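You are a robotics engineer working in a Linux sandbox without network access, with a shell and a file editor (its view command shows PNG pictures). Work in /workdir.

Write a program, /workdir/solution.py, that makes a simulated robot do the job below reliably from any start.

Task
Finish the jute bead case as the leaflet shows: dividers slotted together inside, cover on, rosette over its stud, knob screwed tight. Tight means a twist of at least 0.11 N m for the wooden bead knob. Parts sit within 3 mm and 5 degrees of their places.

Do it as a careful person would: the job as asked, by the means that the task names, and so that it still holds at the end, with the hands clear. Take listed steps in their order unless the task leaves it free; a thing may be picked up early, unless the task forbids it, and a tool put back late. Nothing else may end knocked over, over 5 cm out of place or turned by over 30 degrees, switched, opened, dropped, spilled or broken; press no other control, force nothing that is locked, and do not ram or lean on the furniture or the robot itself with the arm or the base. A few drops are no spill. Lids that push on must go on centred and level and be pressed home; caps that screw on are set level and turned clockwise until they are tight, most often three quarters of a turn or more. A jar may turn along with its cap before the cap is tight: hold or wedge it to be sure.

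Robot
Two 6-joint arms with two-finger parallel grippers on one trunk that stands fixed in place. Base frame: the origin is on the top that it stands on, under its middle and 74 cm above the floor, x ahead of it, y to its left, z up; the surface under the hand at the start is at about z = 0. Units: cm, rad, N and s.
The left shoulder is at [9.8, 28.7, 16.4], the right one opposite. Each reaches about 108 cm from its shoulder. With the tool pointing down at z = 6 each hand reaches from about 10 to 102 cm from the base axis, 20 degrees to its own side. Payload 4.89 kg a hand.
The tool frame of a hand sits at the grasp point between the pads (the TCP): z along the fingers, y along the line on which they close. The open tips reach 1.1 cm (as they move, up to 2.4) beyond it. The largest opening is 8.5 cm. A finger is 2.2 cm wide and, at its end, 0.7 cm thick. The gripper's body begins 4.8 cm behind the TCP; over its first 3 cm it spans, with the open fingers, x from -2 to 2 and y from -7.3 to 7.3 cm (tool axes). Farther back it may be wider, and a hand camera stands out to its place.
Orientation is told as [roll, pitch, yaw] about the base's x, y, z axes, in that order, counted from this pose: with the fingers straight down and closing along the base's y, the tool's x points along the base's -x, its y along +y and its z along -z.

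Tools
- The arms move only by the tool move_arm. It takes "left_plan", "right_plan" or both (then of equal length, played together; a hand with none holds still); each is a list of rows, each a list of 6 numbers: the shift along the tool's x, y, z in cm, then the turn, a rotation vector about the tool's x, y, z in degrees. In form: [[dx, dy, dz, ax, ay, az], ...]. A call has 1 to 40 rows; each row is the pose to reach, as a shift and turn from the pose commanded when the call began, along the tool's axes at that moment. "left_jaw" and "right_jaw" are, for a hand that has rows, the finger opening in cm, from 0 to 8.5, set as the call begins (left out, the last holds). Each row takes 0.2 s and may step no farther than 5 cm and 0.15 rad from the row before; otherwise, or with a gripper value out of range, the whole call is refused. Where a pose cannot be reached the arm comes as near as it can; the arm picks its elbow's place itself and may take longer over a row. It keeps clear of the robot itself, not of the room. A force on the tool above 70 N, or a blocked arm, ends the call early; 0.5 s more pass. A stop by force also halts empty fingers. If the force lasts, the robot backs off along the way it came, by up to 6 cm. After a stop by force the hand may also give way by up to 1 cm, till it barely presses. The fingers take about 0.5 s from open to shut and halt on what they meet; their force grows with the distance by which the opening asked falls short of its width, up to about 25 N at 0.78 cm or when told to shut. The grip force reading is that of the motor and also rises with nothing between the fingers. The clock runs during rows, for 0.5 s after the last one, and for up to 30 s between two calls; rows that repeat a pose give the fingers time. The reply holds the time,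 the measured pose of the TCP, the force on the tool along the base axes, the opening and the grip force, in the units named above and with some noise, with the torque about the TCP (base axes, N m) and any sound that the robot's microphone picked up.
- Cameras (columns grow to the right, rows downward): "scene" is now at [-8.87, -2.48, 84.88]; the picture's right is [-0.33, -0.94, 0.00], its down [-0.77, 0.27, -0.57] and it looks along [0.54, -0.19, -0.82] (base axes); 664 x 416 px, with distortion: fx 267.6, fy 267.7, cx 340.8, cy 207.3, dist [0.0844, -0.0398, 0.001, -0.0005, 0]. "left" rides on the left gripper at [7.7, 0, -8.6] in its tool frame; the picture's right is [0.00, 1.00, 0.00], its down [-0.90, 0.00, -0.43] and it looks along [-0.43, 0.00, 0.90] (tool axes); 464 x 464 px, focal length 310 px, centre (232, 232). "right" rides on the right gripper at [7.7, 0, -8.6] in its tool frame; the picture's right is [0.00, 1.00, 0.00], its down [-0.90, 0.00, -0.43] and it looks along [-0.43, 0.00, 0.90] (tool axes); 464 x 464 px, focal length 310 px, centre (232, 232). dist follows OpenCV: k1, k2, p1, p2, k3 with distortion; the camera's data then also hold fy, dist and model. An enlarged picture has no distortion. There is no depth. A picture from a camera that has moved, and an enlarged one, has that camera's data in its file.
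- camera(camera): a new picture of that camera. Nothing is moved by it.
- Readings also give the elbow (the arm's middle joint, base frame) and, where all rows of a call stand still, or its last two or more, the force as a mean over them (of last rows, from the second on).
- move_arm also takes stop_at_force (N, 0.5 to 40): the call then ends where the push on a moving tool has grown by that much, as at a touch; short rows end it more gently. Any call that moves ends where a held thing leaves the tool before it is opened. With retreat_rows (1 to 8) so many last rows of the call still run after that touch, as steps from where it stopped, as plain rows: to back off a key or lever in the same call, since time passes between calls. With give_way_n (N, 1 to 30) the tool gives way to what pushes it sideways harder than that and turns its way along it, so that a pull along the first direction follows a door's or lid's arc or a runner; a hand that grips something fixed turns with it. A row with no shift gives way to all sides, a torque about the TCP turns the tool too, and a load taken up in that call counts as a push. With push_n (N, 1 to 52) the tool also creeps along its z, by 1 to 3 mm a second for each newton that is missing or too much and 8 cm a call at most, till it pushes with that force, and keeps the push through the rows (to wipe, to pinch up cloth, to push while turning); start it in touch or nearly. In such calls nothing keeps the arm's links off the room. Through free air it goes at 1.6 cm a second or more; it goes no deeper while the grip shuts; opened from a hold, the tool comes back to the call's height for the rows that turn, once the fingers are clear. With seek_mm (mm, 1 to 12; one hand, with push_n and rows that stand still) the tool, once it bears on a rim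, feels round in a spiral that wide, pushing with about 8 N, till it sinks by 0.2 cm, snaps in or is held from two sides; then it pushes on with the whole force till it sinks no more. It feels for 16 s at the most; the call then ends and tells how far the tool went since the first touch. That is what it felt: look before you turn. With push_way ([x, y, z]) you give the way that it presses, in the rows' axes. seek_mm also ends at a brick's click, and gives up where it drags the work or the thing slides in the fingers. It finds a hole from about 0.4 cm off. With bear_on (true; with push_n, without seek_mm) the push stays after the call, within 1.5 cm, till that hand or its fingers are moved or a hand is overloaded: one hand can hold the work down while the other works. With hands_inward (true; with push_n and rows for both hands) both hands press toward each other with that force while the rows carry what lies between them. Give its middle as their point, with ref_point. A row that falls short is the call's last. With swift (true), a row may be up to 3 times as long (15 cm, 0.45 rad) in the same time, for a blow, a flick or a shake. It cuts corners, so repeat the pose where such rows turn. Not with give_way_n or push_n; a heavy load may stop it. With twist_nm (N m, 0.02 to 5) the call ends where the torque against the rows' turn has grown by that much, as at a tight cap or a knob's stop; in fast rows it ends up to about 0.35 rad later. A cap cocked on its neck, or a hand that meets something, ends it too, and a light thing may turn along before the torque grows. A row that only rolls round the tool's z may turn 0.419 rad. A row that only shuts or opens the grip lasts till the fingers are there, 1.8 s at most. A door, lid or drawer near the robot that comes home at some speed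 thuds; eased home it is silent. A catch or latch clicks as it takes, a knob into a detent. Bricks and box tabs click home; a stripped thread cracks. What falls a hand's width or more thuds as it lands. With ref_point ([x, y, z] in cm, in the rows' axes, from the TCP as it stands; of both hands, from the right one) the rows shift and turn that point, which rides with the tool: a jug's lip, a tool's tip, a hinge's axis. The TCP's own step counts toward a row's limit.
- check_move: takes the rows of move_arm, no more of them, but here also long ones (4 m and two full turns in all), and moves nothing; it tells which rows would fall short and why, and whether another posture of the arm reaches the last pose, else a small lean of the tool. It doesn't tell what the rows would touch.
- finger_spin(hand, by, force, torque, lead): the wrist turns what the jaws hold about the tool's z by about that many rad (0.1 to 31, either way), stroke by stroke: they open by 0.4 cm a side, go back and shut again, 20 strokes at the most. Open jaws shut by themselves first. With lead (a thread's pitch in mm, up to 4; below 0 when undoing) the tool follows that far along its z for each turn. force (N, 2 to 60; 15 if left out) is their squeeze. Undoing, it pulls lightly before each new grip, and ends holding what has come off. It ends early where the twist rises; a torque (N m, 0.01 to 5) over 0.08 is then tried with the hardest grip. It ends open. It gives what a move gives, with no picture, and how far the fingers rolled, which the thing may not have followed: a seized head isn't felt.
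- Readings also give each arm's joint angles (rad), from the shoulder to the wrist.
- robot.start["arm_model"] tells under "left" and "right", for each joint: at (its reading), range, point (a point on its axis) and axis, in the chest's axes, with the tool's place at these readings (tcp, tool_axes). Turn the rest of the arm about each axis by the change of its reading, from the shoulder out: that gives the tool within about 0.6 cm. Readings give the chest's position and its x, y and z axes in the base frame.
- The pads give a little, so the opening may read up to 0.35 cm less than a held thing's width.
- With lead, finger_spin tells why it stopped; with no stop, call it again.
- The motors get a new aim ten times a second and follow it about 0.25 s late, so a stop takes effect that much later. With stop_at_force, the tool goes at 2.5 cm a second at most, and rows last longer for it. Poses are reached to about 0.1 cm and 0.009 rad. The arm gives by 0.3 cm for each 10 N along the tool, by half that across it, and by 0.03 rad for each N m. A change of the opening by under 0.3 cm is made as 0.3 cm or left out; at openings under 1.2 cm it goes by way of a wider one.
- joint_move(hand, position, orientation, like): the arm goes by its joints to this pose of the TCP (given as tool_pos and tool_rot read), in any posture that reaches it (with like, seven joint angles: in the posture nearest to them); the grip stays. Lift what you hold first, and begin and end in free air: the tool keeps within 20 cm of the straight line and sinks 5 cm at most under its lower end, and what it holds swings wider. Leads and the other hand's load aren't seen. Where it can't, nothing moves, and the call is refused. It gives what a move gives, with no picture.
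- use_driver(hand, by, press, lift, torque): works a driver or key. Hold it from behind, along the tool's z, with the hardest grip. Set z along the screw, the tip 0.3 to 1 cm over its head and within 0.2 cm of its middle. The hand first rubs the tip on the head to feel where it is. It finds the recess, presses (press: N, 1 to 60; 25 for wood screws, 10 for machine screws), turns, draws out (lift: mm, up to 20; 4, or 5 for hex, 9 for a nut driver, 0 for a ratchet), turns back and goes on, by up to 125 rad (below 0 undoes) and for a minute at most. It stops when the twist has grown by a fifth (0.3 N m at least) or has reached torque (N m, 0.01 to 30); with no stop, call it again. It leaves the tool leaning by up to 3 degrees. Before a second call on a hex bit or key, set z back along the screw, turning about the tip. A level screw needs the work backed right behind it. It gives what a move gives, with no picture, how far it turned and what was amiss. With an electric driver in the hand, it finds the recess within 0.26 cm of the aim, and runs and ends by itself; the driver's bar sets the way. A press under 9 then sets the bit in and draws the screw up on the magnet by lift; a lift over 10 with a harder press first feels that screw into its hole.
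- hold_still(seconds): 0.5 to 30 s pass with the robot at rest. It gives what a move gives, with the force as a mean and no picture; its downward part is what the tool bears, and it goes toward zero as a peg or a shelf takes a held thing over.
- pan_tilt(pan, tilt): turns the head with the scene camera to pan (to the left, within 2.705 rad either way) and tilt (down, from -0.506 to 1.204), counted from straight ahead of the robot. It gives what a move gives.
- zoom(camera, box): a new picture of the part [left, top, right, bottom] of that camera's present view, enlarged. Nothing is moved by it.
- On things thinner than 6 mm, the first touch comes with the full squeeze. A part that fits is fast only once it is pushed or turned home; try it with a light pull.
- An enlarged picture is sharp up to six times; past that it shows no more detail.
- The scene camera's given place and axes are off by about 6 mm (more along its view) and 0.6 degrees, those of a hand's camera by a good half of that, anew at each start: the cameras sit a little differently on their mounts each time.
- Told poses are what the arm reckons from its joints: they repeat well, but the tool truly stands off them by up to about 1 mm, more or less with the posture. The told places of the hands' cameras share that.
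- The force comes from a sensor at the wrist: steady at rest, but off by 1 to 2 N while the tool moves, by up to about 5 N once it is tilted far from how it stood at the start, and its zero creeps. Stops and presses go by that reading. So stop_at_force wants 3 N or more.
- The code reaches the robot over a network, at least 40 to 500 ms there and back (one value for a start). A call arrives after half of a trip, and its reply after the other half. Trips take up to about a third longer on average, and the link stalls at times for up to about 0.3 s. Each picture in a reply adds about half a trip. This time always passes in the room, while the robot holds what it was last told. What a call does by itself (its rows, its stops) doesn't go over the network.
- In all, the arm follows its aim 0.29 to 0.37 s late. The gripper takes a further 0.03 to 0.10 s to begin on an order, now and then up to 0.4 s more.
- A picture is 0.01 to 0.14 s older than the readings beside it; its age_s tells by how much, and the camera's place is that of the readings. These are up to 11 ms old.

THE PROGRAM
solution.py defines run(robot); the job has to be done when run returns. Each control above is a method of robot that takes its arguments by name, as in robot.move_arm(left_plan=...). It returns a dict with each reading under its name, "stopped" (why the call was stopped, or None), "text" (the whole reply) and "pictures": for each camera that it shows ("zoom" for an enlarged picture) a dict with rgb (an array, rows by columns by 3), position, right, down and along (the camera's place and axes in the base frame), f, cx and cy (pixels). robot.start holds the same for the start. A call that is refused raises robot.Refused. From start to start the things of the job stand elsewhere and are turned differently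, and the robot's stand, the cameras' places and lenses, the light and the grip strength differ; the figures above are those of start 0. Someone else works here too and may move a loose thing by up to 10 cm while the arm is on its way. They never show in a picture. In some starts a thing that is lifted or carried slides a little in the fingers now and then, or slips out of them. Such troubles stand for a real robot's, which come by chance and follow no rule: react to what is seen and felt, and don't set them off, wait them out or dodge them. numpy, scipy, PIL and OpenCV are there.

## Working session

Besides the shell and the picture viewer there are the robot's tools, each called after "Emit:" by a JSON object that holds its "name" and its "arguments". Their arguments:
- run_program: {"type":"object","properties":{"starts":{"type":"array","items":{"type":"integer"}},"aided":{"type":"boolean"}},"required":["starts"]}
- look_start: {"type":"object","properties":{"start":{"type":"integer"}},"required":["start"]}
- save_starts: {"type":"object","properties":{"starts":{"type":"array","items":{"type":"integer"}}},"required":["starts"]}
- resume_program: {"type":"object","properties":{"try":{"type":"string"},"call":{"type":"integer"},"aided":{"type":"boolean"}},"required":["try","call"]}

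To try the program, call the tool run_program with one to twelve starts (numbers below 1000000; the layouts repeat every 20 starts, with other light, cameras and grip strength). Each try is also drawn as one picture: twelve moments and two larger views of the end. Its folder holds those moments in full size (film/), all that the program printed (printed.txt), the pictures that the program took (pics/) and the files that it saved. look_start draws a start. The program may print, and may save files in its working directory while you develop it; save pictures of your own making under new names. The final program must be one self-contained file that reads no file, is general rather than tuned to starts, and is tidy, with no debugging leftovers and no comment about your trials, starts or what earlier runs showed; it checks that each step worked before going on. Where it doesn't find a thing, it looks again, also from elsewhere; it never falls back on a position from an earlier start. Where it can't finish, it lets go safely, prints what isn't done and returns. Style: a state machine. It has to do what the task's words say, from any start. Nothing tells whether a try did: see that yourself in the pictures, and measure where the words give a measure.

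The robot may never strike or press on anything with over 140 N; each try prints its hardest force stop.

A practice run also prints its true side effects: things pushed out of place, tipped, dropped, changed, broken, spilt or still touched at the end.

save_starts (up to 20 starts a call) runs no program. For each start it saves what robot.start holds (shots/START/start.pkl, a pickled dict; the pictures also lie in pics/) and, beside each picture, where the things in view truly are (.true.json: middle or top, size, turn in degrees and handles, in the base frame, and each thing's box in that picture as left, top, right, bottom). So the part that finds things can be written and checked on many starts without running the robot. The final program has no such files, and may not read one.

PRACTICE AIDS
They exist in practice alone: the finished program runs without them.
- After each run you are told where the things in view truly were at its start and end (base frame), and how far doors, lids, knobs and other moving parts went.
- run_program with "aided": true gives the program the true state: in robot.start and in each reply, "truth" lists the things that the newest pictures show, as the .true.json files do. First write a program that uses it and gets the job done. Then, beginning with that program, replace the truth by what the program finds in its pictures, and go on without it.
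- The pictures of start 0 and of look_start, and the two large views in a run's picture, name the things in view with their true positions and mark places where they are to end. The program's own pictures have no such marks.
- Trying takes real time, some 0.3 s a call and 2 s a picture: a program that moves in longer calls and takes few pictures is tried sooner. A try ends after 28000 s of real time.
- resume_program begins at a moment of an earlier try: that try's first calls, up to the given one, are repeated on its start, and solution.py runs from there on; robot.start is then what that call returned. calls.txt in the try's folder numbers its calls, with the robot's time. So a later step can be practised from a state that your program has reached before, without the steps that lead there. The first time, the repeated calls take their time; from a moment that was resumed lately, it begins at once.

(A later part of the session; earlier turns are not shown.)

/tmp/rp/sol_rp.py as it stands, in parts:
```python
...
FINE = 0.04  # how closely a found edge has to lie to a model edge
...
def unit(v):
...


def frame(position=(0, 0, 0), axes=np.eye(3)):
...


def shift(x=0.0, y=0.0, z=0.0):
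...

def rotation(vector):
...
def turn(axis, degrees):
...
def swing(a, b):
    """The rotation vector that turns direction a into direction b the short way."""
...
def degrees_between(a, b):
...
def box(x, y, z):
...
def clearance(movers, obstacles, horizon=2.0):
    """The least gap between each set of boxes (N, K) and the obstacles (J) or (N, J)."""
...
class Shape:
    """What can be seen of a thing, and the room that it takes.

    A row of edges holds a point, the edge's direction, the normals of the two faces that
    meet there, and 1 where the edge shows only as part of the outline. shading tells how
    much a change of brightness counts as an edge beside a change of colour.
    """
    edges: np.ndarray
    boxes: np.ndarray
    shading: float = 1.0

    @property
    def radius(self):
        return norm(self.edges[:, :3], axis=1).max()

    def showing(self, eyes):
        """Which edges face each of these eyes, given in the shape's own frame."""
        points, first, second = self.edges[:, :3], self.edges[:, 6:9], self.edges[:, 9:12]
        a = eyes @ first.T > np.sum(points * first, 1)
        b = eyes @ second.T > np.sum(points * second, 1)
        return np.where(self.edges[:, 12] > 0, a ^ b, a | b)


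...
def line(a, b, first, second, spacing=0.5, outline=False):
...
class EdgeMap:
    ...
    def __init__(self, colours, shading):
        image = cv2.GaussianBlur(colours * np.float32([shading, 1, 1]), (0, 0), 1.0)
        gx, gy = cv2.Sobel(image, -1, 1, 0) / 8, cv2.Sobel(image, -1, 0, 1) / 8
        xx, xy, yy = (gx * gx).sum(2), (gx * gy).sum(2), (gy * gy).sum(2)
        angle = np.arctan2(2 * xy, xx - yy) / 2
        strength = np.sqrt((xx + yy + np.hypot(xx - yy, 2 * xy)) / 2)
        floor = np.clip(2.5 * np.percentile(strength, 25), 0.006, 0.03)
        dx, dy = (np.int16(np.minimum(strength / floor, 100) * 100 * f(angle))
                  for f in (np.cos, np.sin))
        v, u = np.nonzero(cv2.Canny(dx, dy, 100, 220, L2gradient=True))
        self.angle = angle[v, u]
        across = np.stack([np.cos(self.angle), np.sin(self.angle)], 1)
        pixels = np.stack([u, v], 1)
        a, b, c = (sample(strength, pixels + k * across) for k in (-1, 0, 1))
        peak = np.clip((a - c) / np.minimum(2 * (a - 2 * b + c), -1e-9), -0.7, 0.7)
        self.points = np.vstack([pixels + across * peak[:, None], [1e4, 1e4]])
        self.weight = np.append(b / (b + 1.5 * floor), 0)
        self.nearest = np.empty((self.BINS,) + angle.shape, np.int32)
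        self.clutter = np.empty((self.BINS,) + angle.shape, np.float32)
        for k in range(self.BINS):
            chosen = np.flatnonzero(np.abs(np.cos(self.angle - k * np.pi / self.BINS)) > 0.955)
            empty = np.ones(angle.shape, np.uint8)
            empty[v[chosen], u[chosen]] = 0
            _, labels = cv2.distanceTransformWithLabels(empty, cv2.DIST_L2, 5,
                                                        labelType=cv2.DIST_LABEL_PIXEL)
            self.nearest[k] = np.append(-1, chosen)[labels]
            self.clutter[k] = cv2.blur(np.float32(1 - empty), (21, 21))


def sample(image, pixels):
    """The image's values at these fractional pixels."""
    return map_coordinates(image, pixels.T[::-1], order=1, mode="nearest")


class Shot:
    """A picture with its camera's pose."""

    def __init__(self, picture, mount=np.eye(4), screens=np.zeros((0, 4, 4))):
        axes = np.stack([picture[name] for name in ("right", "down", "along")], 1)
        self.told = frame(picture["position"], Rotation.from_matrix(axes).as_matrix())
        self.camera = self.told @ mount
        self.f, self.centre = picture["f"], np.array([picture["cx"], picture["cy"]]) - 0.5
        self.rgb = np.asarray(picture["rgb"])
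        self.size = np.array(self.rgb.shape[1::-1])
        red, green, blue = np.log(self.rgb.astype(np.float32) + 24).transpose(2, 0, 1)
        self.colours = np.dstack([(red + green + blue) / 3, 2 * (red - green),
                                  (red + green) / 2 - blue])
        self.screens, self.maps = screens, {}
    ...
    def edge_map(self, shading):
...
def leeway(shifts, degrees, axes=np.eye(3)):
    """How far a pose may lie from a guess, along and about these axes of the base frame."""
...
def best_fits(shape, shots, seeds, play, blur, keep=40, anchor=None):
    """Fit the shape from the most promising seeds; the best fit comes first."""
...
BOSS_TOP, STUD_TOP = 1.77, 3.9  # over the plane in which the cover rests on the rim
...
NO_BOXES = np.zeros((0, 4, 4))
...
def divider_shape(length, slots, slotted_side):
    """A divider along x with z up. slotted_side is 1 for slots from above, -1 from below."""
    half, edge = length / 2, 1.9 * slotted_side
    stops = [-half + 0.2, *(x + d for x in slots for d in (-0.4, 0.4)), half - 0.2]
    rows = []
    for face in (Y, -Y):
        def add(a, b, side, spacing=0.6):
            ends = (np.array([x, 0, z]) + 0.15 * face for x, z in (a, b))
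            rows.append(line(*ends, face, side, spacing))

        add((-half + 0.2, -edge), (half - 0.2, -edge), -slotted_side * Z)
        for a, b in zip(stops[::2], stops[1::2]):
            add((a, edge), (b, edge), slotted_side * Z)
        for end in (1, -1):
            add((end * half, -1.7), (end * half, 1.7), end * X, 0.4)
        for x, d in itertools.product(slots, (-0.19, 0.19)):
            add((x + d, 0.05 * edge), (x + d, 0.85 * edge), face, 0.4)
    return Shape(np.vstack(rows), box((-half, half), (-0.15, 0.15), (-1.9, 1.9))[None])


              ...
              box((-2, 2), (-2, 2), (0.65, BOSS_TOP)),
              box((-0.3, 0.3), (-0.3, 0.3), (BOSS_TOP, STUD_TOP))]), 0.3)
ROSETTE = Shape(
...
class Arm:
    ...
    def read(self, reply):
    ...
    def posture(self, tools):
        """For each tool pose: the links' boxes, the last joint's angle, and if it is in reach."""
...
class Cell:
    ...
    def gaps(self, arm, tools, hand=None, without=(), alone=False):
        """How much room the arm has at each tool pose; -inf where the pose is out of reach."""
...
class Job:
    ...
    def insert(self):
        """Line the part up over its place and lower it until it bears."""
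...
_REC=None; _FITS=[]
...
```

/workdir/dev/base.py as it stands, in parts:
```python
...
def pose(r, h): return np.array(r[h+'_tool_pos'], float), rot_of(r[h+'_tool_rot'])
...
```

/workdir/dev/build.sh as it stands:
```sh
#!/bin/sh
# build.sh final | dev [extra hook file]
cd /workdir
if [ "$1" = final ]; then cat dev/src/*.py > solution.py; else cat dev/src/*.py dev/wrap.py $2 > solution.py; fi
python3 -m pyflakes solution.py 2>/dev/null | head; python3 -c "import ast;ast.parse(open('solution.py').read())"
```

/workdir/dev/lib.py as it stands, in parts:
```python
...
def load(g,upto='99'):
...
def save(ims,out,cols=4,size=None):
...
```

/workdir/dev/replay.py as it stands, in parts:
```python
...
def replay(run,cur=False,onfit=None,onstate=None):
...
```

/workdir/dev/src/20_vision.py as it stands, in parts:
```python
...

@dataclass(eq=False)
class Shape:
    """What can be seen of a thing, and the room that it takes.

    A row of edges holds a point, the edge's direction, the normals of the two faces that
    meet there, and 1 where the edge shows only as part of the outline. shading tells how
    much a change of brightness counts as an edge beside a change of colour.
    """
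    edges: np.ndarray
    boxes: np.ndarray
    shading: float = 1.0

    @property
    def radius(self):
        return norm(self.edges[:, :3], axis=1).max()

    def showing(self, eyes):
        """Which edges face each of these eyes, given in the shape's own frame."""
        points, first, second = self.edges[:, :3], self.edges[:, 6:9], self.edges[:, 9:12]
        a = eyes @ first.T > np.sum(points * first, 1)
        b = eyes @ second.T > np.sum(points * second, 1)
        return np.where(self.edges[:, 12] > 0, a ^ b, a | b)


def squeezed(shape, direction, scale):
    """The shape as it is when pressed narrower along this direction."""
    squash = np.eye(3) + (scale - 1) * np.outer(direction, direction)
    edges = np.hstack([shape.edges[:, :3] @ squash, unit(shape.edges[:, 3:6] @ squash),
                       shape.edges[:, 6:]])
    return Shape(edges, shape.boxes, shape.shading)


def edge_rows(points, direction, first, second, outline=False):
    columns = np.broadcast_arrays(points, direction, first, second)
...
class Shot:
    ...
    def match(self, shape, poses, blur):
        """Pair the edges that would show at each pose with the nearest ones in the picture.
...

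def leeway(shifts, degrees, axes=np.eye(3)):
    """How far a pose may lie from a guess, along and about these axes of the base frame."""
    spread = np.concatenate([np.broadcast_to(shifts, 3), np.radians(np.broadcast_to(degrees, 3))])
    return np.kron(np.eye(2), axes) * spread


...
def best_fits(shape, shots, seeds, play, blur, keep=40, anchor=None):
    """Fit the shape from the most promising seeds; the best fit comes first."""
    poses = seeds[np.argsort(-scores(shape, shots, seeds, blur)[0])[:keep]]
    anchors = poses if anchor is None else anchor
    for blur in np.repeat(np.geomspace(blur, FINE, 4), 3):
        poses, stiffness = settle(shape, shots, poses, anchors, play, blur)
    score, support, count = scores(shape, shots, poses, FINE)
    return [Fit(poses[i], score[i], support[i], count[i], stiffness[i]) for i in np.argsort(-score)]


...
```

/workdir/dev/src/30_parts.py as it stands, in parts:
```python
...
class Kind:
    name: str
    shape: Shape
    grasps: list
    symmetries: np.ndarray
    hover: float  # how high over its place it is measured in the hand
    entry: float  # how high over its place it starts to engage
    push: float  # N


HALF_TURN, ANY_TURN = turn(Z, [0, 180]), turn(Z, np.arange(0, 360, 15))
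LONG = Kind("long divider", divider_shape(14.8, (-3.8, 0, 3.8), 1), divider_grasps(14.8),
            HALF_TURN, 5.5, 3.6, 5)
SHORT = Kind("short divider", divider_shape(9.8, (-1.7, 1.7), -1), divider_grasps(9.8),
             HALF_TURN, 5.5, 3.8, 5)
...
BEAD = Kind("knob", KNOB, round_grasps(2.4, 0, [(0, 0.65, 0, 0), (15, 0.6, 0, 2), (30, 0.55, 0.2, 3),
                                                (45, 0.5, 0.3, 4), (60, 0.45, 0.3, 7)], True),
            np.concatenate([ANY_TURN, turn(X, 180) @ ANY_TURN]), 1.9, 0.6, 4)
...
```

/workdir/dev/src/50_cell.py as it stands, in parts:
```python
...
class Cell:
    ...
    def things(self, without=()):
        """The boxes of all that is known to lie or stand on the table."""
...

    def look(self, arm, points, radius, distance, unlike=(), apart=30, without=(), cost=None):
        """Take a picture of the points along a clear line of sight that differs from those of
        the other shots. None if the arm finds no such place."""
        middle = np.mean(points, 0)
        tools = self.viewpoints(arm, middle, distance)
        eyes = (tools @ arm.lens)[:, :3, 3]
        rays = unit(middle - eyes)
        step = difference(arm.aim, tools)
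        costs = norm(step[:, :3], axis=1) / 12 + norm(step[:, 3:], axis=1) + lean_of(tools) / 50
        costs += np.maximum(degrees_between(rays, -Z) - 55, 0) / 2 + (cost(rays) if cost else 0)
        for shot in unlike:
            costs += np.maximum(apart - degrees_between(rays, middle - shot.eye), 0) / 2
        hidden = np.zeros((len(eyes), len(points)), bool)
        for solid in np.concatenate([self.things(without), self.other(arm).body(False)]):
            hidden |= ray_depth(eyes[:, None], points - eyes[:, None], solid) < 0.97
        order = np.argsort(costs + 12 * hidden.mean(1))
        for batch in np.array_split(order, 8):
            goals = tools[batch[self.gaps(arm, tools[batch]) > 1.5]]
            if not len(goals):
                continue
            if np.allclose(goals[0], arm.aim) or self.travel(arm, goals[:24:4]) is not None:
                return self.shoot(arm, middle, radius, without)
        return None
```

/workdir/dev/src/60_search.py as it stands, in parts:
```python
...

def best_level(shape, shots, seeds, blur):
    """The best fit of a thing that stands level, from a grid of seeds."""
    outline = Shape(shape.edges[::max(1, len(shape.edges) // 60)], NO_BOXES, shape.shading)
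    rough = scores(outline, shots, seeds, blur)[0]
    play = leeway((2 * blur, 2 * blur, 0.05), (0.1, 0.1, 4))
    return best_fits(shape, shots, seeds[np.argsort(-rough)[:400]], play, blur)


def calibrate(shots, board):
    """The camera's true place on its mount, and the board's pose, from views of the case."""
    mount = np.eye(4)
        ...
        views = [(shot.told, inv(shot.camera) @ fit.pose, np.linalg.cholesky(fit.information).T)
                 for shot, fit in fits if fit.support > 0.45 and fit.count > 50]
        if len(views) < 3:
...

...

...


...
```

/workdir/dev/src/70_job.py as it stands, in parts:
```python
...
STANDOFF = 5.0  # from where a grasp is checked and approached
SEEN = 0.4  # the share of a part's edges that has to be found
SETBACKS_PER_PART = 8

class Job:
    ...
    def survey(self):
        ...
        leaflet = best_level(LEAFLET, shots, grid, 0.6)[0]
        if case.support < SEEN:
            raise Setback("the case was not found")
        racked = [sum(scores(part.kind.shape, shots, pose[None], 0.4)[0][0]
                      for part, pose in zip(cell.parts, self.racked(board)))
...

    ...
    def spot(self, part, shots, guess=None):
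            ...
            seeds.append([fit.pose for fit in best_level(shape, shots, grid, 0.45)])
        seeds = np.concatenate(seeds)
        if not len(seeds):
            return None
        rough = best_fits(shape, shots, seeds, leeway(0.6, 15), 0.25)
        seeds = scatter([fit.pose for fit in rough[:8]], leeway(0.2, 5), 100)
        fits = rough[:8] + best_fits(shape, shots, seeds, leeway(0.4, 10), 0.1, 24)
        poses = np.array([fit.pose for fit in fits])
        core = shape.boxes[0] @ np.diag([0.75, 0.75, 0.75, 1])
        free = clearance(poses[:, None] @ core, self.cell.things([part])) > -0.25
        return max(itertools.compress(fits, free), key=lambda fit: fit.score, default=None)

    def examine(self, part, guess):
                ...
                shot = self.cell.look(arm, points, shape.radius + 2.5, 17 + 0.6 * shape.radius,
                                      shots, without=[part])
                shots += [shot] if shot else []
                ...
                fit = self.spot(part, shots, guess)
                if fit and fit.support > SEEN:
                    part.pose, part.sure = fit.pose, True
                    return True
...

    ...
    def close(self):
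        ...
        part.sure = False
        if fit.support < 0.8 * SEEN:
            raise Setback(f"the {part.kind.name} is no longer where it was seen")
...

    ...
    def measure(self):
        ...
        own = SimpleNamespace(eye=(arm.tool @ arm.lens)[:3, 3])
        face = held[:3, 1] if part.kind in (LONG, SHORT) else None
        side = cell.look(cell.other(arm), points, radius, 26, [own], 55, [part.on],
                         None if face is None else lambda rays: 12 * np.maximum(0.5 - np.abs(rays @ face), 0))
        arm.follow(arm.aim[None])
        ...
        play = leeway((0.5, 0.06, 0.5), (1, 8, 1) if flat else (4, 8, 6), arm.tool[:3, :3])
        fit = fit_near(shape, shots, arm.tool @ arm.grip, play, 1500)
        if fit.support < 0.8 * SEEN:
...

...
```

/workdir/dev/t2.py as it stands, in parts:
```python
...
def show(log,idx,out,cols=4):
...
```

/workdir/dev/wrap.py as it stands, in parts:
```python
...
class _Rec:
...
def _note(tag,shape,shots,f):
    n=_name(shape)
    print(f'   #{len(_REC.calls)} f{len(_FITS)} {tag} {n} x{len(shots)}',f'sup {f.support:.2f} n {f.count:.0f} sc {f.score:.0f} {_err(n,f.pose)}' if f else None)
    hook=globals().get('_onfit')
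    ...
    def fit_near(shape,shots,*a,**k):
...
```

View /workdir/pics/a.png

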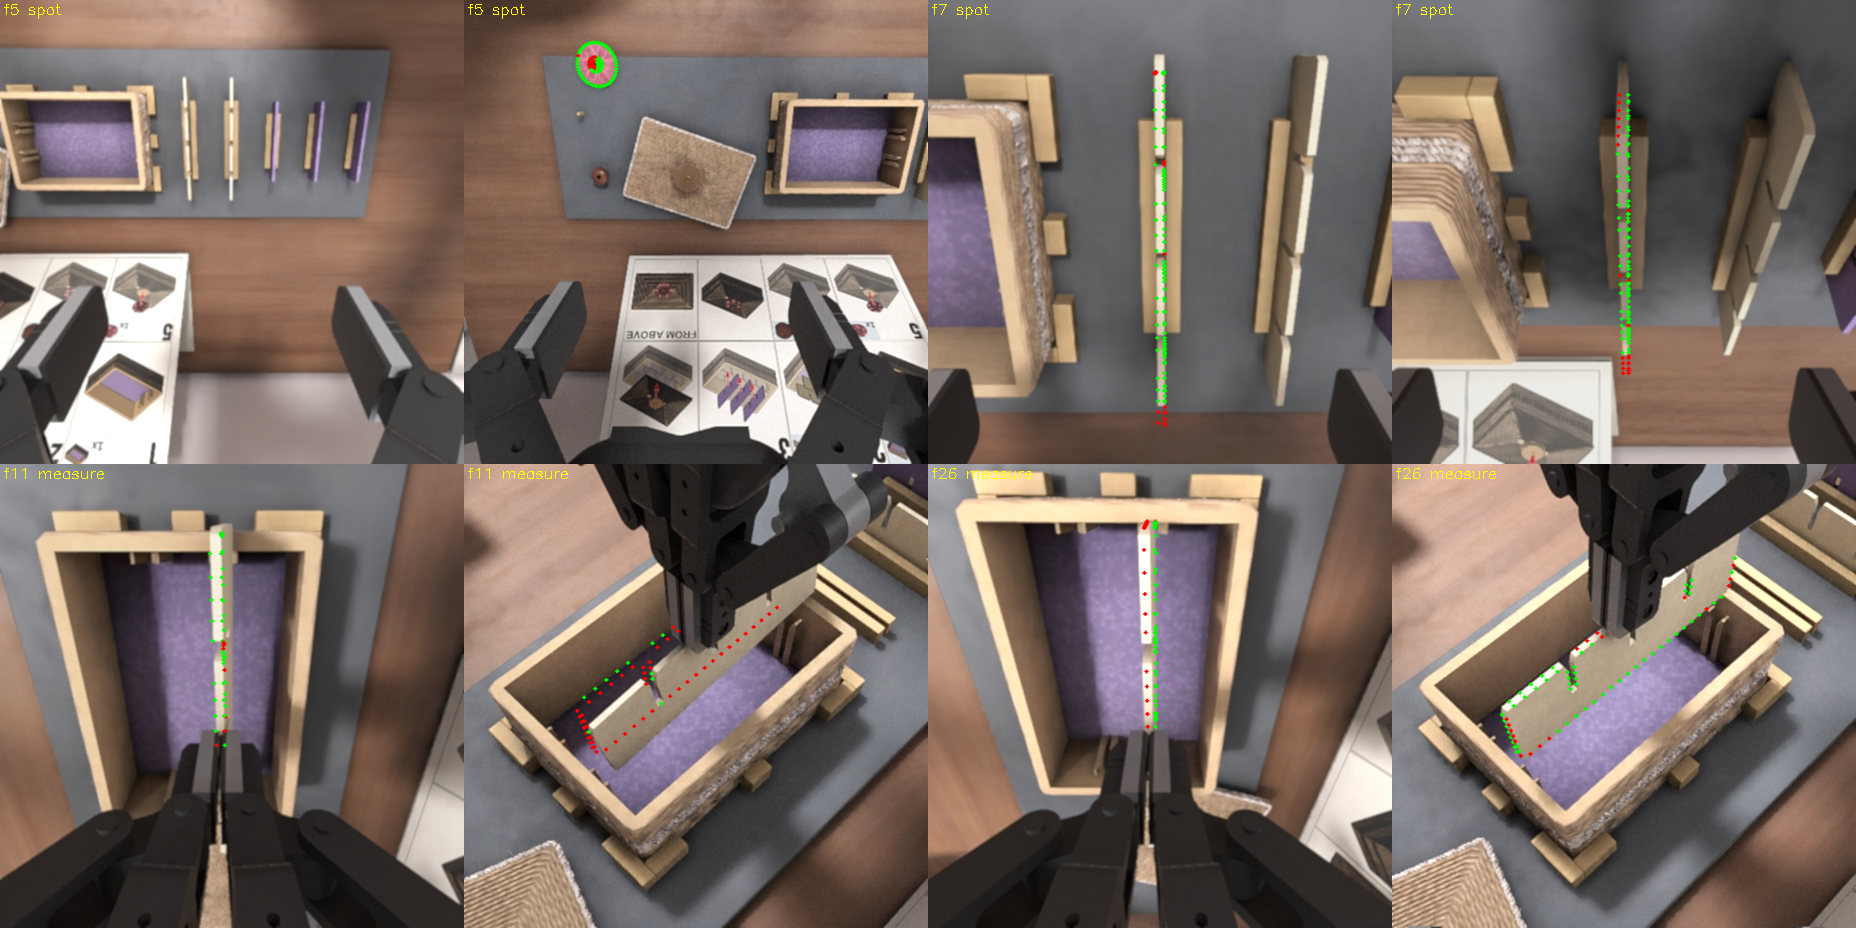

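```bash
cd /workdir && python3 - <<'E'
def sub(f,a,b):
    s=open(f).read(); assert s.count(a)==1,(f,a,s.count(a)); open(f,'w').write(s.replace(a,b))
V='dev/src/20_vision.py'; C='dev/src/50_cell.py'; J='dev/src/70_job.py'; P='dev/src/30_parts.py'
s=open(V).read()
a=s.index('@dataclass\nclass Fit'); b=s.index('def leeway')
s=s[:a]+'''@dataclass
class Fit:
    pose: np.ndarray
    score: float
    found: np.ndarray  # edge points, in each shot
    expected: np.ndarray
    information: np.ndarray

    @property
    def support(self):
        return self.found.sum() / max(self.expected.sum(), 15)

    @property
    def seen(self):
        """Enough of the edges are found, and no shot speaks against the pose."""
        return self.support > 0.36 and np.all(self.found + 3 > 0.3 * self.expected)


def evidence(shape, shots, poses, blur):
    """For each shot and pose: the score, and how many edge points are found and expected."""
    totals = np.zeros((3, len(shots), len(poses)))
    for (i, shot), start in itertools.product(enumerate(shots), range(0, len(poses), 1000)):
        n, *_, quality, chance, length = shot.match(shape, poses[start:start + 1000], blur)
        for total, value in zip(totals, (quality - chance / 2 - 0.15 * length, quality, length)):
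            total[i] += np.bincount(n + start, value, len(poses))
    return totals


def scores(shape, shots, poses, blur):
    return evidence(shape, shots, poses, blur)[0].sum(0)


'''+s[b:]
s=s.replace("np.argsort(-scores(shape, shots, seeds, blur)[0])","np.argsort(-scores(shape, shots, seeds, blur))")
s=s.replace('''    score, support, count = scores(shape, shots, poses, FINE)
    return [Fit(poses[i], score[i], support[i], count[i], stiffness[i]) for i in np.argsort(-score)]
''','''    score, found, expected = evidence(shape, shots, poses, FINE)
    fits = map(Fit, poses, score.sum(0), found.T, expected.T, stiffness)
    return sorted(fits, key=lambda fit: -fit.score)
''')
open(V,'w').write(s)
S='dev/src/60_search.py'
sub(S,"scores(outline, shots, seeds, blur)[0]","scores(outline, shots, seeds, blur)")
sub(S,"fit.support > 0.45 and fit.count > 50","fit.support > 0.45 and fit.expected[0] > 50")
sub('dev/wrap.py',"n {f.count:.0f}","{np.round(f.found).astype(int)}/{np.round(f.expected).astype(int)}{\"\" if f.seen else \" UNSEEN\"}")
sub(C,"without=(), cost=None):","without=(), face=None):")
sub(C,'''        costs += np.maximum(degrees_between(rays, -Z) - 55, 0) / 2 + (cost(rays) if cost else 0)
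''','''        costs += np.maximum(degrees_between(rays, -Z) - 55, 0) / 2
        if face is not None:
            costs += 20 * np.maximum(0.5 - np.abs(rays @ face), 0)
''')
sub(P,'''    push: float  # N
''','''    push: float  # N

    def face(self, pose):
        """The normal of the part's broad side, which a camera should not see edge-on."""
        return None if self is BEAD else pose[:3, 1 if self in (LONG, SHORT) else 2]
''')
sub(J,"        if case.support < SEEN:","        if case.support < 0.3:")
sub(J,"pose[None], 0.4)[0][0]","pose[None], 0.4)[0]")
sub(J,"shots, without=[part])","shots, 40, [part], part.kind.face(guess))")
sub(J,"if fit and fit.support > SEEN:\n                    part.pose, part.sure","if fit and fit.seen:\n                    part.pose, part.sure")
sub(J,'''        face = held[:3, 1] if part.kind in (LONG, SHORT) else None
''','')
sub(J,'''                         None if face is None else lambda rays: 12 * np.maximum(0.5 - np.abs(rays @ face), 0))''','''                         part.kind.face(held) if part.kind in (LONG, SHORT) else None)''')
sub(J,'''        seeds = np.concatenate(seeds)
        if not len(seeds):
            return None
''','''        seeds = np.concatenate(seeds)
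        core = shape.boxes[0] @ np.diag([0.75, 0.75, 0.75, 1])
        seeds = seeds[clearance(seeds[:, None] @ core, self.cell.things([part]), 0) > -0.4]
        if not len(seeds):
            return None
''')
sub(J,'''        core = shape.boxes[0] @ np.diag([0.75, 0.75, 0.75, 1])
        free =''','''        free =''')
s=open(J).read().replace("fit.support < 0.8 * SEEN","not fit.seen").replace("fit.support > SEEN","fit.seen").replace("SEEN = 0.4  # the share of a part's edges that has to be found\n","")
s=s.replace("fit_near(shape, shots, arm.tool @ arm.grip, play, 1500)","fit_near(shape, shots, arm.tool @ arm.grip, play, 3000)")
s=s.replace("SETBACKS_PER_PART = 8","SETBACKS_PER_PART = 3")
open(J,'w').write(s)
E
cat >> dev/lib.py <<'E'
def sub(f,a,b):
    f=glob.glob(f'/workdir/dev/src/{f}*')[0] if f.isdigit() else f
    s=open(f).read(); assert s.count(a)==1,(f,a,s.count(a)); open(f,'w').write(s.replace(a,b))
def between(f,a,b,new):
    f=glob.glob(f'/workdir/dev/src/{f}*')[0] if f.isdigit() else f
    s=open(f).read(); i=s.index(a); j=s.index(b,i) if b else len(s); open(f,'w').write(s[:i]+new+s[j:])
E
dev/build.sh dev
```

```text
(no output)
```

Emit:
{"name": "run_program", "arguments": {"starts": [1,7], "aided": true}}

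```text
start 1: the program ran to its end; ended at 308 s after 197 calls; force stops 0; side effects: none; picture: runs/014_start1/film.png
truly, at the start (base frame, cm): long card divider middle [32.5, 14.0, 2.8], turned 0.0 degrees; long card divider middle [32.5, 19.5, 2.8], turned 0.0 degrees; short card divider middle [32.5, 25.0, 2.8], turned 0.0 degrees; short card divider middle [32.5, 30.5, 2.8], turned 0.0 degrees; short card divider middle [32.5, 36.0, 2.8], turned 0.0 degrees; bead case cover middle [32.5, -21.0, 3.2], turned -90.0 degrees; pierced rosette middle [21.3, -26.3, 1.3], turned -94.0 degrees; wooden bead knob middle [21.7, -12.9, 1.9], turned 97.0 degrees; bead case leaflet middle [58.9, 0.6, 13.3], turned -98.0 degrees; jute bead case middle [32.5, 0.5, 3.5], turned -90.0 degrees; project board middle [32.5, 0.5, 1.4], turned -90.0 degrees
truly, at the end (base frame, cm): long card divider middle [34.2, 0.5, 3.3], turned -90.0 degrees; long card divider middle [30.8, 0.5, 3.3], turned 90.0 degrees; short card divider middle [36.2, 40.7, 0.7], turned -1.0 degrees; short card divider middle [32.5, 30.5, 2.8], turned 0.0 degrees; short card divider middle [32.5, 35.9, 2.8], turned 0.0 degrees; bead case cover middle [32.5, -21.0, 3.2], turned -90.0 degrees; pierced rosette middle [21.3, -26.3, 1.3], turned -94.0 degrees; wooden bead knob middle [21.7, -12.9, 1.9], turned 97.0 degrees
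setbacks 4 | Not done: short divider, short divider, short divider, cover, rosette, knob

start 7: the program ran to its end; ended at 298 s after 195 calls; force stops 0; side effects: none; picture: runs/014_start7/film.png
truly, at the start (base frame, cm): long card divider middle [32.5, 9.0, 2.8], turned 0.0 degrees; long card divider middle [32.5, 14.5, 2.8], turned 0.0 degrees; short card divider middle [32.5, 20.0, 2.8], turned 0.0 degrees; short card divider middle [32.5, 25.5, 2.8], turned 0.0 degrees; short card divider middle [32.5, 31.0, 2.8], turned 0.0 degrees; bead case cover middle [38.1, -23.9, 3.2], turned -81.0 degrees; pierced rosette middle [21.8, -36.6, 1.4], turned 131.0 degrees; wooden bead knob middle [40.2, -46.0, 1.1], turned -177.0 degrees; bead case leaflet middle [59.9, 6.0, 13.3], turned -94.0 degrees; jute bead case middle [32.5, -4.5, 3.5], turned -90.0 degrees; project board middle [32.5, -4.5, 1.4], turned -90.0 degrees
truly, at the end (base frame, cm): long card divider middle [34.2, -4.5, 3.3], turned -90.0 degrees; long card divider middle [30.8, -4.5, 3.3], turned -90.0 degrees; short card divider middle [32.5, 20.0, 2.8], turned 0.0 degrees; short card divider middle [32.5, 25.5, 2.8], turned 0.0 degrees; short card divider middle [32.5, 31.0, 2.8], turned 0.0 degrees; bead case cover middle [38.1, -23.9, 3.2], turned -81.0 degrees; pierced rosette middle [21.8, -36.6, 1.4], turned 131.0 degrees; wooden bead knob middle [40.2, -46.0, 1.1], turned -177.0 degrees
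setbacks 4 | Not done: short divider, short divider, short divider, cover, rosette, knob
```

```bash
cd /workdir; cat > dev/log.sh <<'E'
#!/bin/sh
sed -e 's/stopped in row \([0-9]*\) ([a-z]* hand): the force on the tool changed by.*/touch r\1/' -e 's/stopped in row [0-9]* ([a-z]* hand): the held thing left.*/LEFT TOOL/' -e 's/  */ /g' -e 's/ true tilt/ T/' -e 's/ cpu=[0-9]*//' "$1/log.txt" | grep -v 'measure jute' | cut -c1-${W:-150}
E
chmod +x dev/log.sh; dev/log.sh runs/014_start1 | sed -n '6,62p'; echo; dev/log.sh runs/014_start7 | sed -n '36,60p'
```

```text
 mount 4 [ 0.29 -0.36 0.32] [ 0.11 -0.05 -0.01] board [32.53 0.5 3.51] tilt 0.0 yaw 89.7 ERR [ 0.03 -0. 0.01] T 0 yaw -90
 mount 4 [0.16 0.07 0.2 ] [-0.05 -0.11 -0.08] board [32.5 0.52 3.5 ] tilt 0.0 yaw 89.8 ERR [0. 0.02 0. ] T 0 yaw -90
[take_stock] #34 t=62.0
 #34 f3 level cover x2 sup 0.65 [ 1 115]/[ 3 175] sc 82 [ 32.46 -20.97 3.25] tilt 0.0 yaw 89.8 ERR [-0.04 0.03 0.05] T 0 yaw -90
 #34 f4 spot cover x2 sup 0.68 [ 2 119]/[ 2 176] sc 87 [ 32.45 -20.96 3.42] tilt 0.3 yaw 89.8 ERR [-0.05 0.04 0.22] T 0 yaw -90
 #34 f5 spot rosette x2 sup 0.63 [ 0 54]/[ 0 85] sc 39 [ 21.51 -26.03 2.86] tilt 20.5 yaw 0.2 ERR [0.21 0.27 1.56] T 22 yaw -94
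 #34 f6 spot knob x2 sup 0.62 [ 0 41]/[ 0 66] sc 29 [ 49.13 -13.86 8.17] tilt 65.1 yaw 5.3 ERR [27.43 -0.96 6.27] T 0 yaw 97
[find] long divider #34 t=62.0
 #40 f7 spot long x2 sup 0.56 [41 44]/[73 79] sc 54 [32.5 14.04 2.81] tilt 0.9 yaw 179.8 ERR [-0. 0.04 0.01] T 0 yaw 0
[grasp] long divider #40 t=76.5
[close] long divider #42 t=83.5
 #43 f8 close long x1 sup 0.80 [45]/[56] sc 33 [32.49 13.99 2.81] tilt 0.9 yaw 179.8 ERR [-0.01 -0.01 0.01] T 0 yaw 0
[hover] long divider #47 t=91.2
[align] long divider #49 t=95.6
 #54 f11 measure long x2 sup 0.55 [20 40]/[31 78] sc 39 [34.3 0.54 8.76] tilt 0.4 yaw 90.2 ERR [-0. 0.04 -0.04] T 0 yaw -90
[insert] long divider #54 t=101.5
 #56 move_arm left [34.21, 0.5, 6.06] F [0.2, 0.6, 0.7] w 0.28 touch r21
[release] long divider #56 t=108.3
[check] long divider #58 t=111.7
 #60 f12 check long x2 sup 0.69 [55 38]/[69 64] sc 64 [34.23 0.49 3.33] tilt 0.5 yaw 89.4 ERR [ 0.03 -0.01 0.03] T 0 yaw -90
long divider: 0.03 cm and 0.6 degrees from its place
[find] long divider #60 t=111.7
 #66 f13 spot long x2 sup 0.67 [44 55]/[69 79] sc 69 [32.43 19.57 2.87] tilt 0.1 yaw 179.7 ERR [-0.07 0.07 0.07] T 0 yaw 0
[grasp] long divider #66 t=119.4
[close] long divider #68 t=124.4
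 #69 f14 close long x1 sup 0.78 [44]/[56] sc 32 [32.44 19.51 2.87] tilt 0.1 yaw 179.8 ERR [-0.06 0.01 0.07] T 0 yaw 0
[hover] long divider #73 t=132.1
[align] long divider #75 t=136.4
 #81 f17 measure long x2 sup 0.78 [13 0]/[17 0] sc 10 [36.03 35.74 30.25] tilt 0.3 yaw -180.0 ERR [-0.07 -0.06 0.05] T 0 yaw 0
[insert] long divider #81 t=147.8
 #85 move_arm left [30.84, 0.49, 6.09] F [0.5, 0.5, 0.7] w 0.28 touch r21
[release] long divider #85 t=162.7
[check] long divider #87 t=166.2
 #89 f18 check long x2 sup 0.71 [50 36]/[67 54] sc 60 [30.79 0.51 3.37] tilt 0.6 yaw -90.3 ERR [-0.01 0.01 0.07] T 0 yaw 90
long divider: 0.07 cm and 0.6 degrees from its place
[find] short divider #89 t=166.2
 #95 f19 spot short x2 sup 0.69 [35 37]/[51 53] sc 50 [32.52 24.97 2.88] tilt 0.3 yaw 180.0 ERR [ 0.02 -0.03 0.08] T 0 yaw 0
[grasp] short divider #95 t=174.2
[close] short divider #97 t=180.8
 #98 f20 close short x1 sup 0.85 [37]/[44] sc 28 [32.52 25.01 2.88] tilt 0.3 yaw 179.8 ERR [0.02 0.01 0.08] T 0 yaw 0
[hover] short divider #102 t=188.5
[align] short divider #104 t=193.9
 #105 move_arm left [36.02, 35.67, 33.01] F [0.4, 0.2, -0.2] w 0.0 LEFT TOOL
Setback: the short divider slipped out of the left hand
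[note_drop] short divider #105 t=198.9
[search] short divider #107 t=202.1
 #113 f21 spot short x2 None
 #119 f22 spot short x2 None
 #125 f23 spot short x2 None
 #131 f24 spot short x2 None
 #137 f25 spot short x2 None
Setback: the short divider was not found
[find] short divider #137 t=238.8
[search] short divider #137 t=238.8
 #143 f26 spot short x2 None
 #149 f27 spot short x2 None
 #155 f28 spot short x2 None

 #83 move_arm left [30.8, -4.52, 6.06] F [-0.7, 0.3, 0.7] w 0.27 touch r21
[release] long divider #83 t=152.5
[check] long divider #85 t=155.9
 #87 f18 check long x2 sup 0.67 [53 42]/[67 74] sc 65 [30.86 -4.6 3.56] tilt 0.1 yaw 90.5 ERR [ 0.06 -0.1 0.26] T 0 yaw -90
long divider: 0.28 cm and 0.5 degrees from its place
[find] short divider #87 t=155.9
 #93 f19 spot short x2 sup 0.71 [35 41]/[51 57] sc 54 [32.54 20.04 2.88] tilt 0.4 yaw 179.8 ERR [0.04 0.04 0.08] T 0 yaw 0
[grasp] short divider #93 t=164.0
[close] short divider #95 t=170.9
 #96 f20 close short x1 sup 0.87 [38]/[44] sc 29 [32.53 20.03 2.88] tilt 0.4 yaw -179.9 ERR [0.03 0.03 0.08] T 0 yaw 0
 #100 move_arm left [32.58, 20.01, 11.43] F [-0.4, 0.7, -0.7] w 0.0 LEFT TOOL
Setback: the short divider slipped out of the left hand
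[note_drop] short divider #100 t=178.6
[search] short divider #102 t=182.1
 #108 f21 spot short x2 None
 #114 f22 spot short x2 None
 #121 f23 spot short x2 None
 #127 f24 spot short x2 None
 #133 f25 spot short x2 None
Setback: the short divider was not found
[find] short divider #133 t=221.2
[search] short divider #133 t=221.2
 #139 f26 spot short x2 None
 #145 f27 spot short x2 None
 #152 f28 spot short x2 None
```

```bash
cd /workdir && python3 - <<'E'
import pickle,numpy as np
for run,rng in (('014_start7',range(96,102)),('014_start1',list(range(74,86))+list(range(99,106)))):
    st,c=pickle.load(open(f'runs/{run}/calls.pkl','rb'))
    for i in rng:
        n,kw,r=c[i-1]
        if n=='move_arm':
            h='left' if 'left_plan' in kw else 'right'
            print(i,h,len(kw[h+'_plan']),r['t'],r[h+'_tool_pos'],r[h+'_tool_rot'],r['left_gripper_width'],r['left_grasp_force'],r['stopped'],[l for l in r['text'].split('\n') if not l.startswith(('t:','left_','right_','chest','head'))])
        else: print(i,n,r['text'][:200] if n=='check_move' else '')
E
```

```text
96 zoom 
97 left 2 172.6 [32.51, 20.11, 8.56] [0.002, 0.009, -0.004] 1.8 0.1 None ["left joints allow a turn about the tool's z of: [3.316, -2.618]"]
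98 left 9 175.3 [32.61, 20.06, 5.63] [-0.007, 0.009, 0.005] 1.8 0.0 None ["left joints allow a turn about the tool's z of: [3.316, -2.618]"]
99 left 4 177.1 [32.61, 20.06, 5.63] [-0.007, 0.009, 0.005] 0.27 28.0 None ["left joints allow a turn about the tool's z of: [3.316, -2.618]"]
100 left 5 178.6 [32.58, 20.01, 11.43] [-0.009, 0.007, 0.005] 0.0 26.6 stopped in row 5 (left hand): the held thing left the tool; the commanded pose is now the measured one ["left joints allow a turn about the tool's z of: [3.316, -2.618]", 'stopped in row 5 (left hand): the held thing left the tool; the commanded pose is now the measured one']
101 left 4 180.7 [32.58, 20.01, 11.42] [-0.007, 0.009, 0.005] 3.0 0.1 None ["left joints allow a turn about the tool's z of: [3.316, -2.618]"]
74 check_move every row is in reach
75 left 17 136.4 [30.76, 0.52, 11.54] [0.007, 0.002, -1.576] 0.28 19.6 None ["left joints allow a turn about the tool's z of: [2.094, -3.84]"]
76 left 18 141.1 [36.05, 35.75, 32.95] [0.001, -0.002, 0.003] 0.28 19.9 None ["left joints allow a turn about the tool's z of: [2.793, -3.316]"]
77 check_move every row is in reach
78 right 21 146.3 [43.23, -3.18, 19.71] [0.003, -0.522, 2.089] 0.28 19.8 None ["right joints allow a turn about the tool's z of: [4.712, -1.222]"]
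79 zoom 
80 left 2 147.8 [36.05, 35.76, 32.95] [0.0, -0.002, 0.003] 0.28 19.2 None ["left joints allow a turn about the tool's z of: [2.793, -3.316]"]
81 zoom 
82 left 2 150.0 [36.04, 35.75, 33.63] [0.0, 0.0, 0.003] 0.28 19.7 None ["left joints allow a turn about the tool's z of: [2.793, -3.316]"]
83 left 29 156.6 [30.67, 0.47, 11.52] [0.007, -0.003, 1.569] 0.28 19.2 None ["left joints allow a turn about the tool's z of: [5.236, -0.698]"]
84 left 2 157.8 [30.77, 0.51, 11.49] [0.007, -0.005, 1.569] 0.28 19.5 None ["left joints allow a turn about the tool's z of: [5.236, -0.698]"]
85 left 21 162.7 [30.84, 0.49, 6.09] [0.007, -0.002, 1.569] 0.28 19.1 stopped in row 21 (left hand): the force on the tool changed by as much as was asked; the commanded pose now lies on the row's line, as far along as the tool got ["left joints allow a turn about the tool's z of: [5.236, -0.698]", "stopped in row 21 (left hand): the force on the tool changed by as much as was asked; the commanded pose now lies on the row's line, as far along as the tool got"]
99 left 2 182.4 [32.55, 24.96, 8.65] [0.0, 0.003, -0.009] 1.8 0.0 None ["left joints allow a turn about the tool's z of: [3.142, -2.793]"]
100 left 9 184.9 [32.55, 25.01, 5.59] [0.009, 0.004, 0.0] 1.8 0.0 None ["left joints allow a turn about the tool's z of: [3.142, -2.793]"]
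101 left 4 186.8 [32.55, 25.01, 5.6] [0.009, 0.004, 0.0] 0.28 18.6 None ["left joints allow a turn about the tool's z of: [3.142, -2.793]"]
102 left 5 188.5 [32.53, 25.03, 11.42] [0.009, 0.004, 0.0] 0.28 18.7 None ["left joints allow a turn about the tool's z of: [3.142, -2.793]"]
103 check_move every row is in reach
104 left 22 193.9 [32.52, -3.29, 11.62] [0.0, 0.003, 0.0] 0.28 19.7 None ["left joints allow a turn about the tool's z of: [3.84, -2.269]"]
105 left 22 198.9 [36.02, 35.67, 33.01] [0.0, 0.003, 0.0] 0.0 19.6 stopped in row 22 (left hand): the held thing left the tool; the commanded pose is now the measured one ["left joints allow a turn about the tool's z of: [2.793, -3.316]", 'heard: thud', 'stopped in row 22 (left hand): the held thing left the tool; the commanded pose is now the measured one']
```

```bash
cd /workdir && cat > dev/d1.py <<'E'
import sys; sys.path.insert(0,'dev')
import replay,numpy as np
def onstate(j,n):
    import sol_rp as m
    if n=='align' and len(m._REC.calls)==75:
        c=j.cell; old=c.route
        def route(arm,goal,hand):
            r=old(arm,goal,hand)
            print('route',arm.side,arm.aim[:3,3],goal[:3,3],c.gaps(arm,np.array([arm.aim,goal]),hand),c.gaps(arm,np.array([arm.aim,goal]),hand,alone=True),c.gaps(arm,m.shift(z=np.arange(0,25,3))@arm.aim,hand),arm.posture(np.array([arm.aim,goal]))[1],r is not None,file=sys.stderr)
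            return r
        c.route=route
    if n=='insert' and len(m._REC.calls)>75: raise replay.End
replay.replay('runs/014_start1',onstate=onstate)
E
python3 dev/d1.py
```

```text
route right [26.18 -8.36 17.77] [43.25 -3.18 19.73] [1. 2.] [2. 2.] [1. 1. 1. 1. 1. 1. 1. 1. 1.] [-0.14 -1.81] False
route right [26.18 -8.36 17.77] [40.29 -4.35 22.95] [1. 2.] [2. 2.] [1. 1. 1. 1. 1. 1. 1. 1. 1.] [-0.14 -2.49] False
route right [26.18 -8.36 17.77] [41.61 -0.1  20.43] [1. 2.] [2. 2.] [1. 1. 1. 1. 1. 1. 1. 1. 1.] [-0.14 -2.69] False
route right [26.18 -8.36 17.77] [45.25 -1.79 18.13] [1. 2.] [2. 2.] [1. 1. 1. 1. 1. 1. 1. 1. 1.] [-0.14  0.9 ] False
route right [26.18 -8.36 17.77] [46.78 -3.84 18.71] [1. 2.] [2. 2.] [1. 1. 1. 1. 1. 1. 1. 1. 1.] [-0.14  1.03] False
route left [30.79  0.51 11.54] [36.  35.7 33. ] [0.8 2. ] [0.8 2. ] [0.8 1.  2.  2.  2.  2.  2.  2.  2. ] [0.82 0.25] True
route right [26.18 -8.36 17.77] [43.25 -3.18 19.73] [2. 2.] [2. 2.] [2. 2. 2. 2. 2. 2. 2. 2. 2.] [-0.14 -1.81] True
```

```bash
cd /workdir && python3 dev/replay.py runs/014_start7 17 18 >/dev/null; dev/log.sh runs/014_start7 | sed -n '32,36p'
```

```text
[hover] long divider #75 t=138.3
[align] long divider #77 t=142.7
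 #80 f17 measure long x2 sup 0.59 [23 32]/[32 62] sc 36 [30.8 -4.55 8.67] tilt 0.2 yaw 89.8 ERR [ 0. -0.05 -0.03] T 0 yaw -90
[insert] long divider #80 t=144.3
 #83 move_arm left [30.8, -4.52, 6.06] F [-0.7, 0.3, 0.7] w 0.27 touch r21
```

View /workdir/pics/a.png

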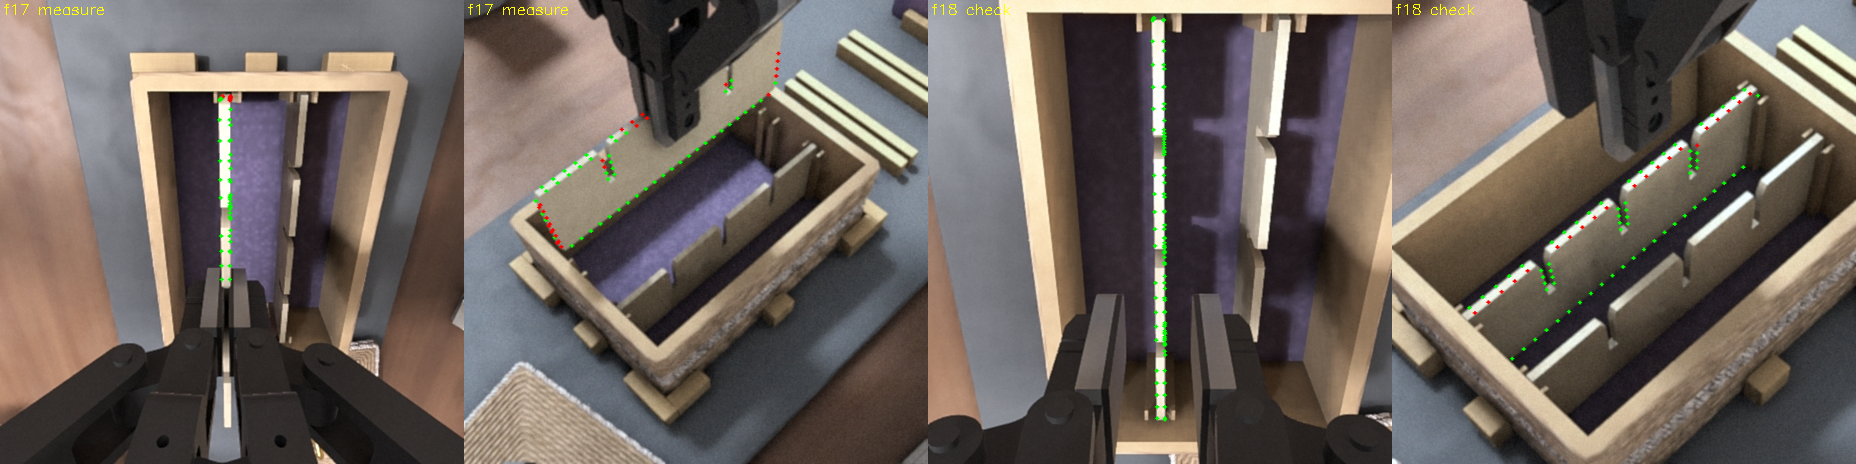

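```bash
cd /workdir && python3 - <<'E'
import sys; sys.path.insert(0,'dev')
from lib import sub,between
sub('20','''        self.clutter = np.empty((self.BINS,) + angle.shape, np.float32)
''','''        self.clutter = np.empty((self.BINS,) + angle.shape, np.float32)
        self.pixels, self.bins = (v, u), []
''')
sub('20','''            self.clutter[k] = cv2.blur(np.float32(1 - empty), (21, 21))
''','''            self.clutter[k] = cv2.blur(np.float32(1 - empty), (21, 21))
            self.bins.append(chosen)

    def segments(self, shortest=20):
        """The ends of the straight runs of edges."""
        found = [np.zeros((0, 2, 2))]
        for k, chosen in enumerate(self.bins):
            where = tuple(index[chosen] for index in self.pixels)
            mask = np.zeros(self.nearest.shape[1:], np.uint8)
            mask[where] = 1
            labels = cv2.connectedComponents(cv2.dilate(mask, np.ones((2, 2), np.uint8)))[1][where]
            for label in np.flatnonzero(np.bincount(labels) >= shortest):
                points = self.points[chosen[labels == label]]
                middle = points.mean(0)
                along, across = np.linalg.eigh(np.cov(points.T))[1].T[::-1]
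                reach = (points - middle) @ along
                bearing = np.arctan2(across[1], across[0]) - k * np.pi / self.BINS
                if np.std((points - middle) @ across) < 2 and abs(np.cos(bearing)) > 0.985:
                    found.append([middle + np.outer([reach.min(), reach.max()], along)])
        return np.concatenate(found)
''')
sub('20','''    shading: float = 1.0

''','''    shading: float = 1.0
    sides: tuple = ()  # the long straight edges, as (a frame with x along it, its length)

    def thinned(self, count):
        return Shape(self.edges[::max(1, len(self.edges) // count)], self.boxes, self.shading)

''')
sub('30','''    return Shape(np.vstack(rows), box((-half, half), (-0.15, 0.15), (-1.9, 1.9))[None])''',
'''    return Shape(np.vstack(rows), box((-half, half), (-0.15, 0.15), (-1.9, 1.9))[None],
                 sides=((shift(z=1.9), length), (shift(z=-1.9), length)))''')
sub('30','''(BOSS_TOP, STUD_TOP))]), 0.3)''','''(BOSS_TOP, STUD_TOP))]), 0.3,
    ((shift(0, 5.6, 0.5), 16.4), (shift(8.1, 0, 0.5) @ turn(Z, 90), 11.4)))''')
between('60','def best_level','def calibrate','''def most_likely(shape, shots, seeds, blur, count=400):
    """The seeds that a quick look with a few of the shape's edges favours."""
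    return seeds[np.argsort(-scores(shape.thinned(60), shots, seeds, blur))[:count]]


def best_level(shape, shots, seeds, blur):
    """The best fits of a thing that stands level, from a grid of seeds."""
    play = leeway((2 * blur, 2 * blur, 0.05), (0.1, 0.1, 4))
    return best_fits(shape, shots, most_likely(shape, shots, seeds, blur), play, blur)


''')
open('dev/src/60_search.py','a').write('''

def straight_edges(shots, shading):
    """The ends of straight edges in space, from the segments that pairs of shots share."""
    runs = [(shot.eye, shot.rays(shot.edge_map(shading).segments())) for shot in shots]
    found = [np.zeros((0, 2, 3))]
    for (eye, rays), (other_eye, other_rays) in itertools.combinations(runs, 2):
        i, j = np.indices((len(rays), len(other_rays))).reshape(2, -1)
        eyes, pairs = np.array([eye, other_eye]), np.stack([rays[i], other_rays[j]], 1)
        planes = unit(np.cross(pairs[:, ::-1, 0], pairs[:, ::-1, 1]))
        slant = np.einsum("nsek,nsk->nse", pairs, planes)
        depth = np.sum((eyes[::-1] - eyes) * planes, -1)[..., None] / (slant + 1e-12)
        ends = (eyes[:, None] + depth[..., None] * pairs).reshape(-1, 4, 3)
        along = np.cross(planes[:, 0], planes[:, 1])
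        reach = np.einsum("nek,nk->ne", ends, unit(along))
        spans = np.sort(reach.reshape(-1, 2, 2))
        shared = spans[..., 1].min(1) - spans[..., 0].max(1)
        good = ((norm(along, axis=1) > 0.15) & (shared > 2) & (shared > 0.3 * np.ptp(reach, axis=1))
                & (depth > 5).all((1, 2)) & (np.abs(ends[..., 2] - 6) < 6.6).all(1))
        outer = np.stack([reach.argmin(1), reach.argmax(1)], 1)
        found.append(np.take_along_axis(ends, outer[..., None], 1)[good])
    return np.concatenate(found)


def flat_poses(shape, shots, count=250):
    """Poses that lay a side of the shape along one of the straight edges that the shots show."""
    ends = straight_edges(shots, shape.shading)
    lengths = norm(ends[:, 1] - ends[:, 0], axis=1)
    lines = frame(ends.mean(1), rotation(swing(X, unit(ends[:, 1] - ends[:, 0]))))
    rod = Shape(line(-1.5 * X, 1.5 * X, Z, -Z, 0.3), NO_BOXES, shape.shading)
    merit = scores(rod, shots, lines, 0.1) * lengths ** 0.3 * (lengths < 2.2 * shape.radius)
    best = np.argsort(-merit)[:count]
    seeds = []
    for (side, length), end in itertools.product(shape.sides, (-0.5, 0, 0.5)):
        placed = lines[best] @ shift(end * (length - lengths[best]))
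        seeds.append(placed[:, None] @ turn(X, np.arange(0, 360, 9)) @ inv(side))
    return np.reshape(seeds, (-1, 4, 4))
''')
E
cat > dev/f1.py <<'E'
import sys; sys.path.insert(0,'dev')
import replay,lib,pickle,numpy as np
# collect the search shots of a run
run=sys.argv[1]; out=[]; J=[]
def onstate(j,n):
    if n=='search': J.append(j)
def onfit(i,tag,shape,shots,f):
    if J:
        for s in shots: out.append(dict(rgb=s.rgb,camera=s.camera,f=s.f,centre=s.centre,screens=s.screens))
        if len(out)>=10: raise replay.End
m=replay.replay(run,onstate=onstate,onfit=onfit)
c=J[0].cell
pickle.dump(dict(shots=out,board=c.board,leaflet=c.leaflet,poses=[p.pose for p in c.parts],part=c.parts.index(J[0].part),truth=m._REC.truth),open(sys.argv[2],'wb'))
E
python3 dev/f1.py runs/013_start9 /tmp/s9.pkl & python3 dev/f1.py runs/014_start1 /tmp/s1.pkl; wait; python3 - <<'E'
import sys; sys.path.insert(0,'/workdir/dev')
import lib,pickle
ims=[]
for f,k in (('/tmp/s9.pkl',(2,3,4,5)),('/tmp/s1.pkl',(2,3,8,9))):
    d=pickle.load(open(f,'rb')); ims+=[d['shots'][i]['rgb'] for i in k]
lib.save(ims,'/workdir/pics/a.png',4)
E
```

```text
(no output)
```

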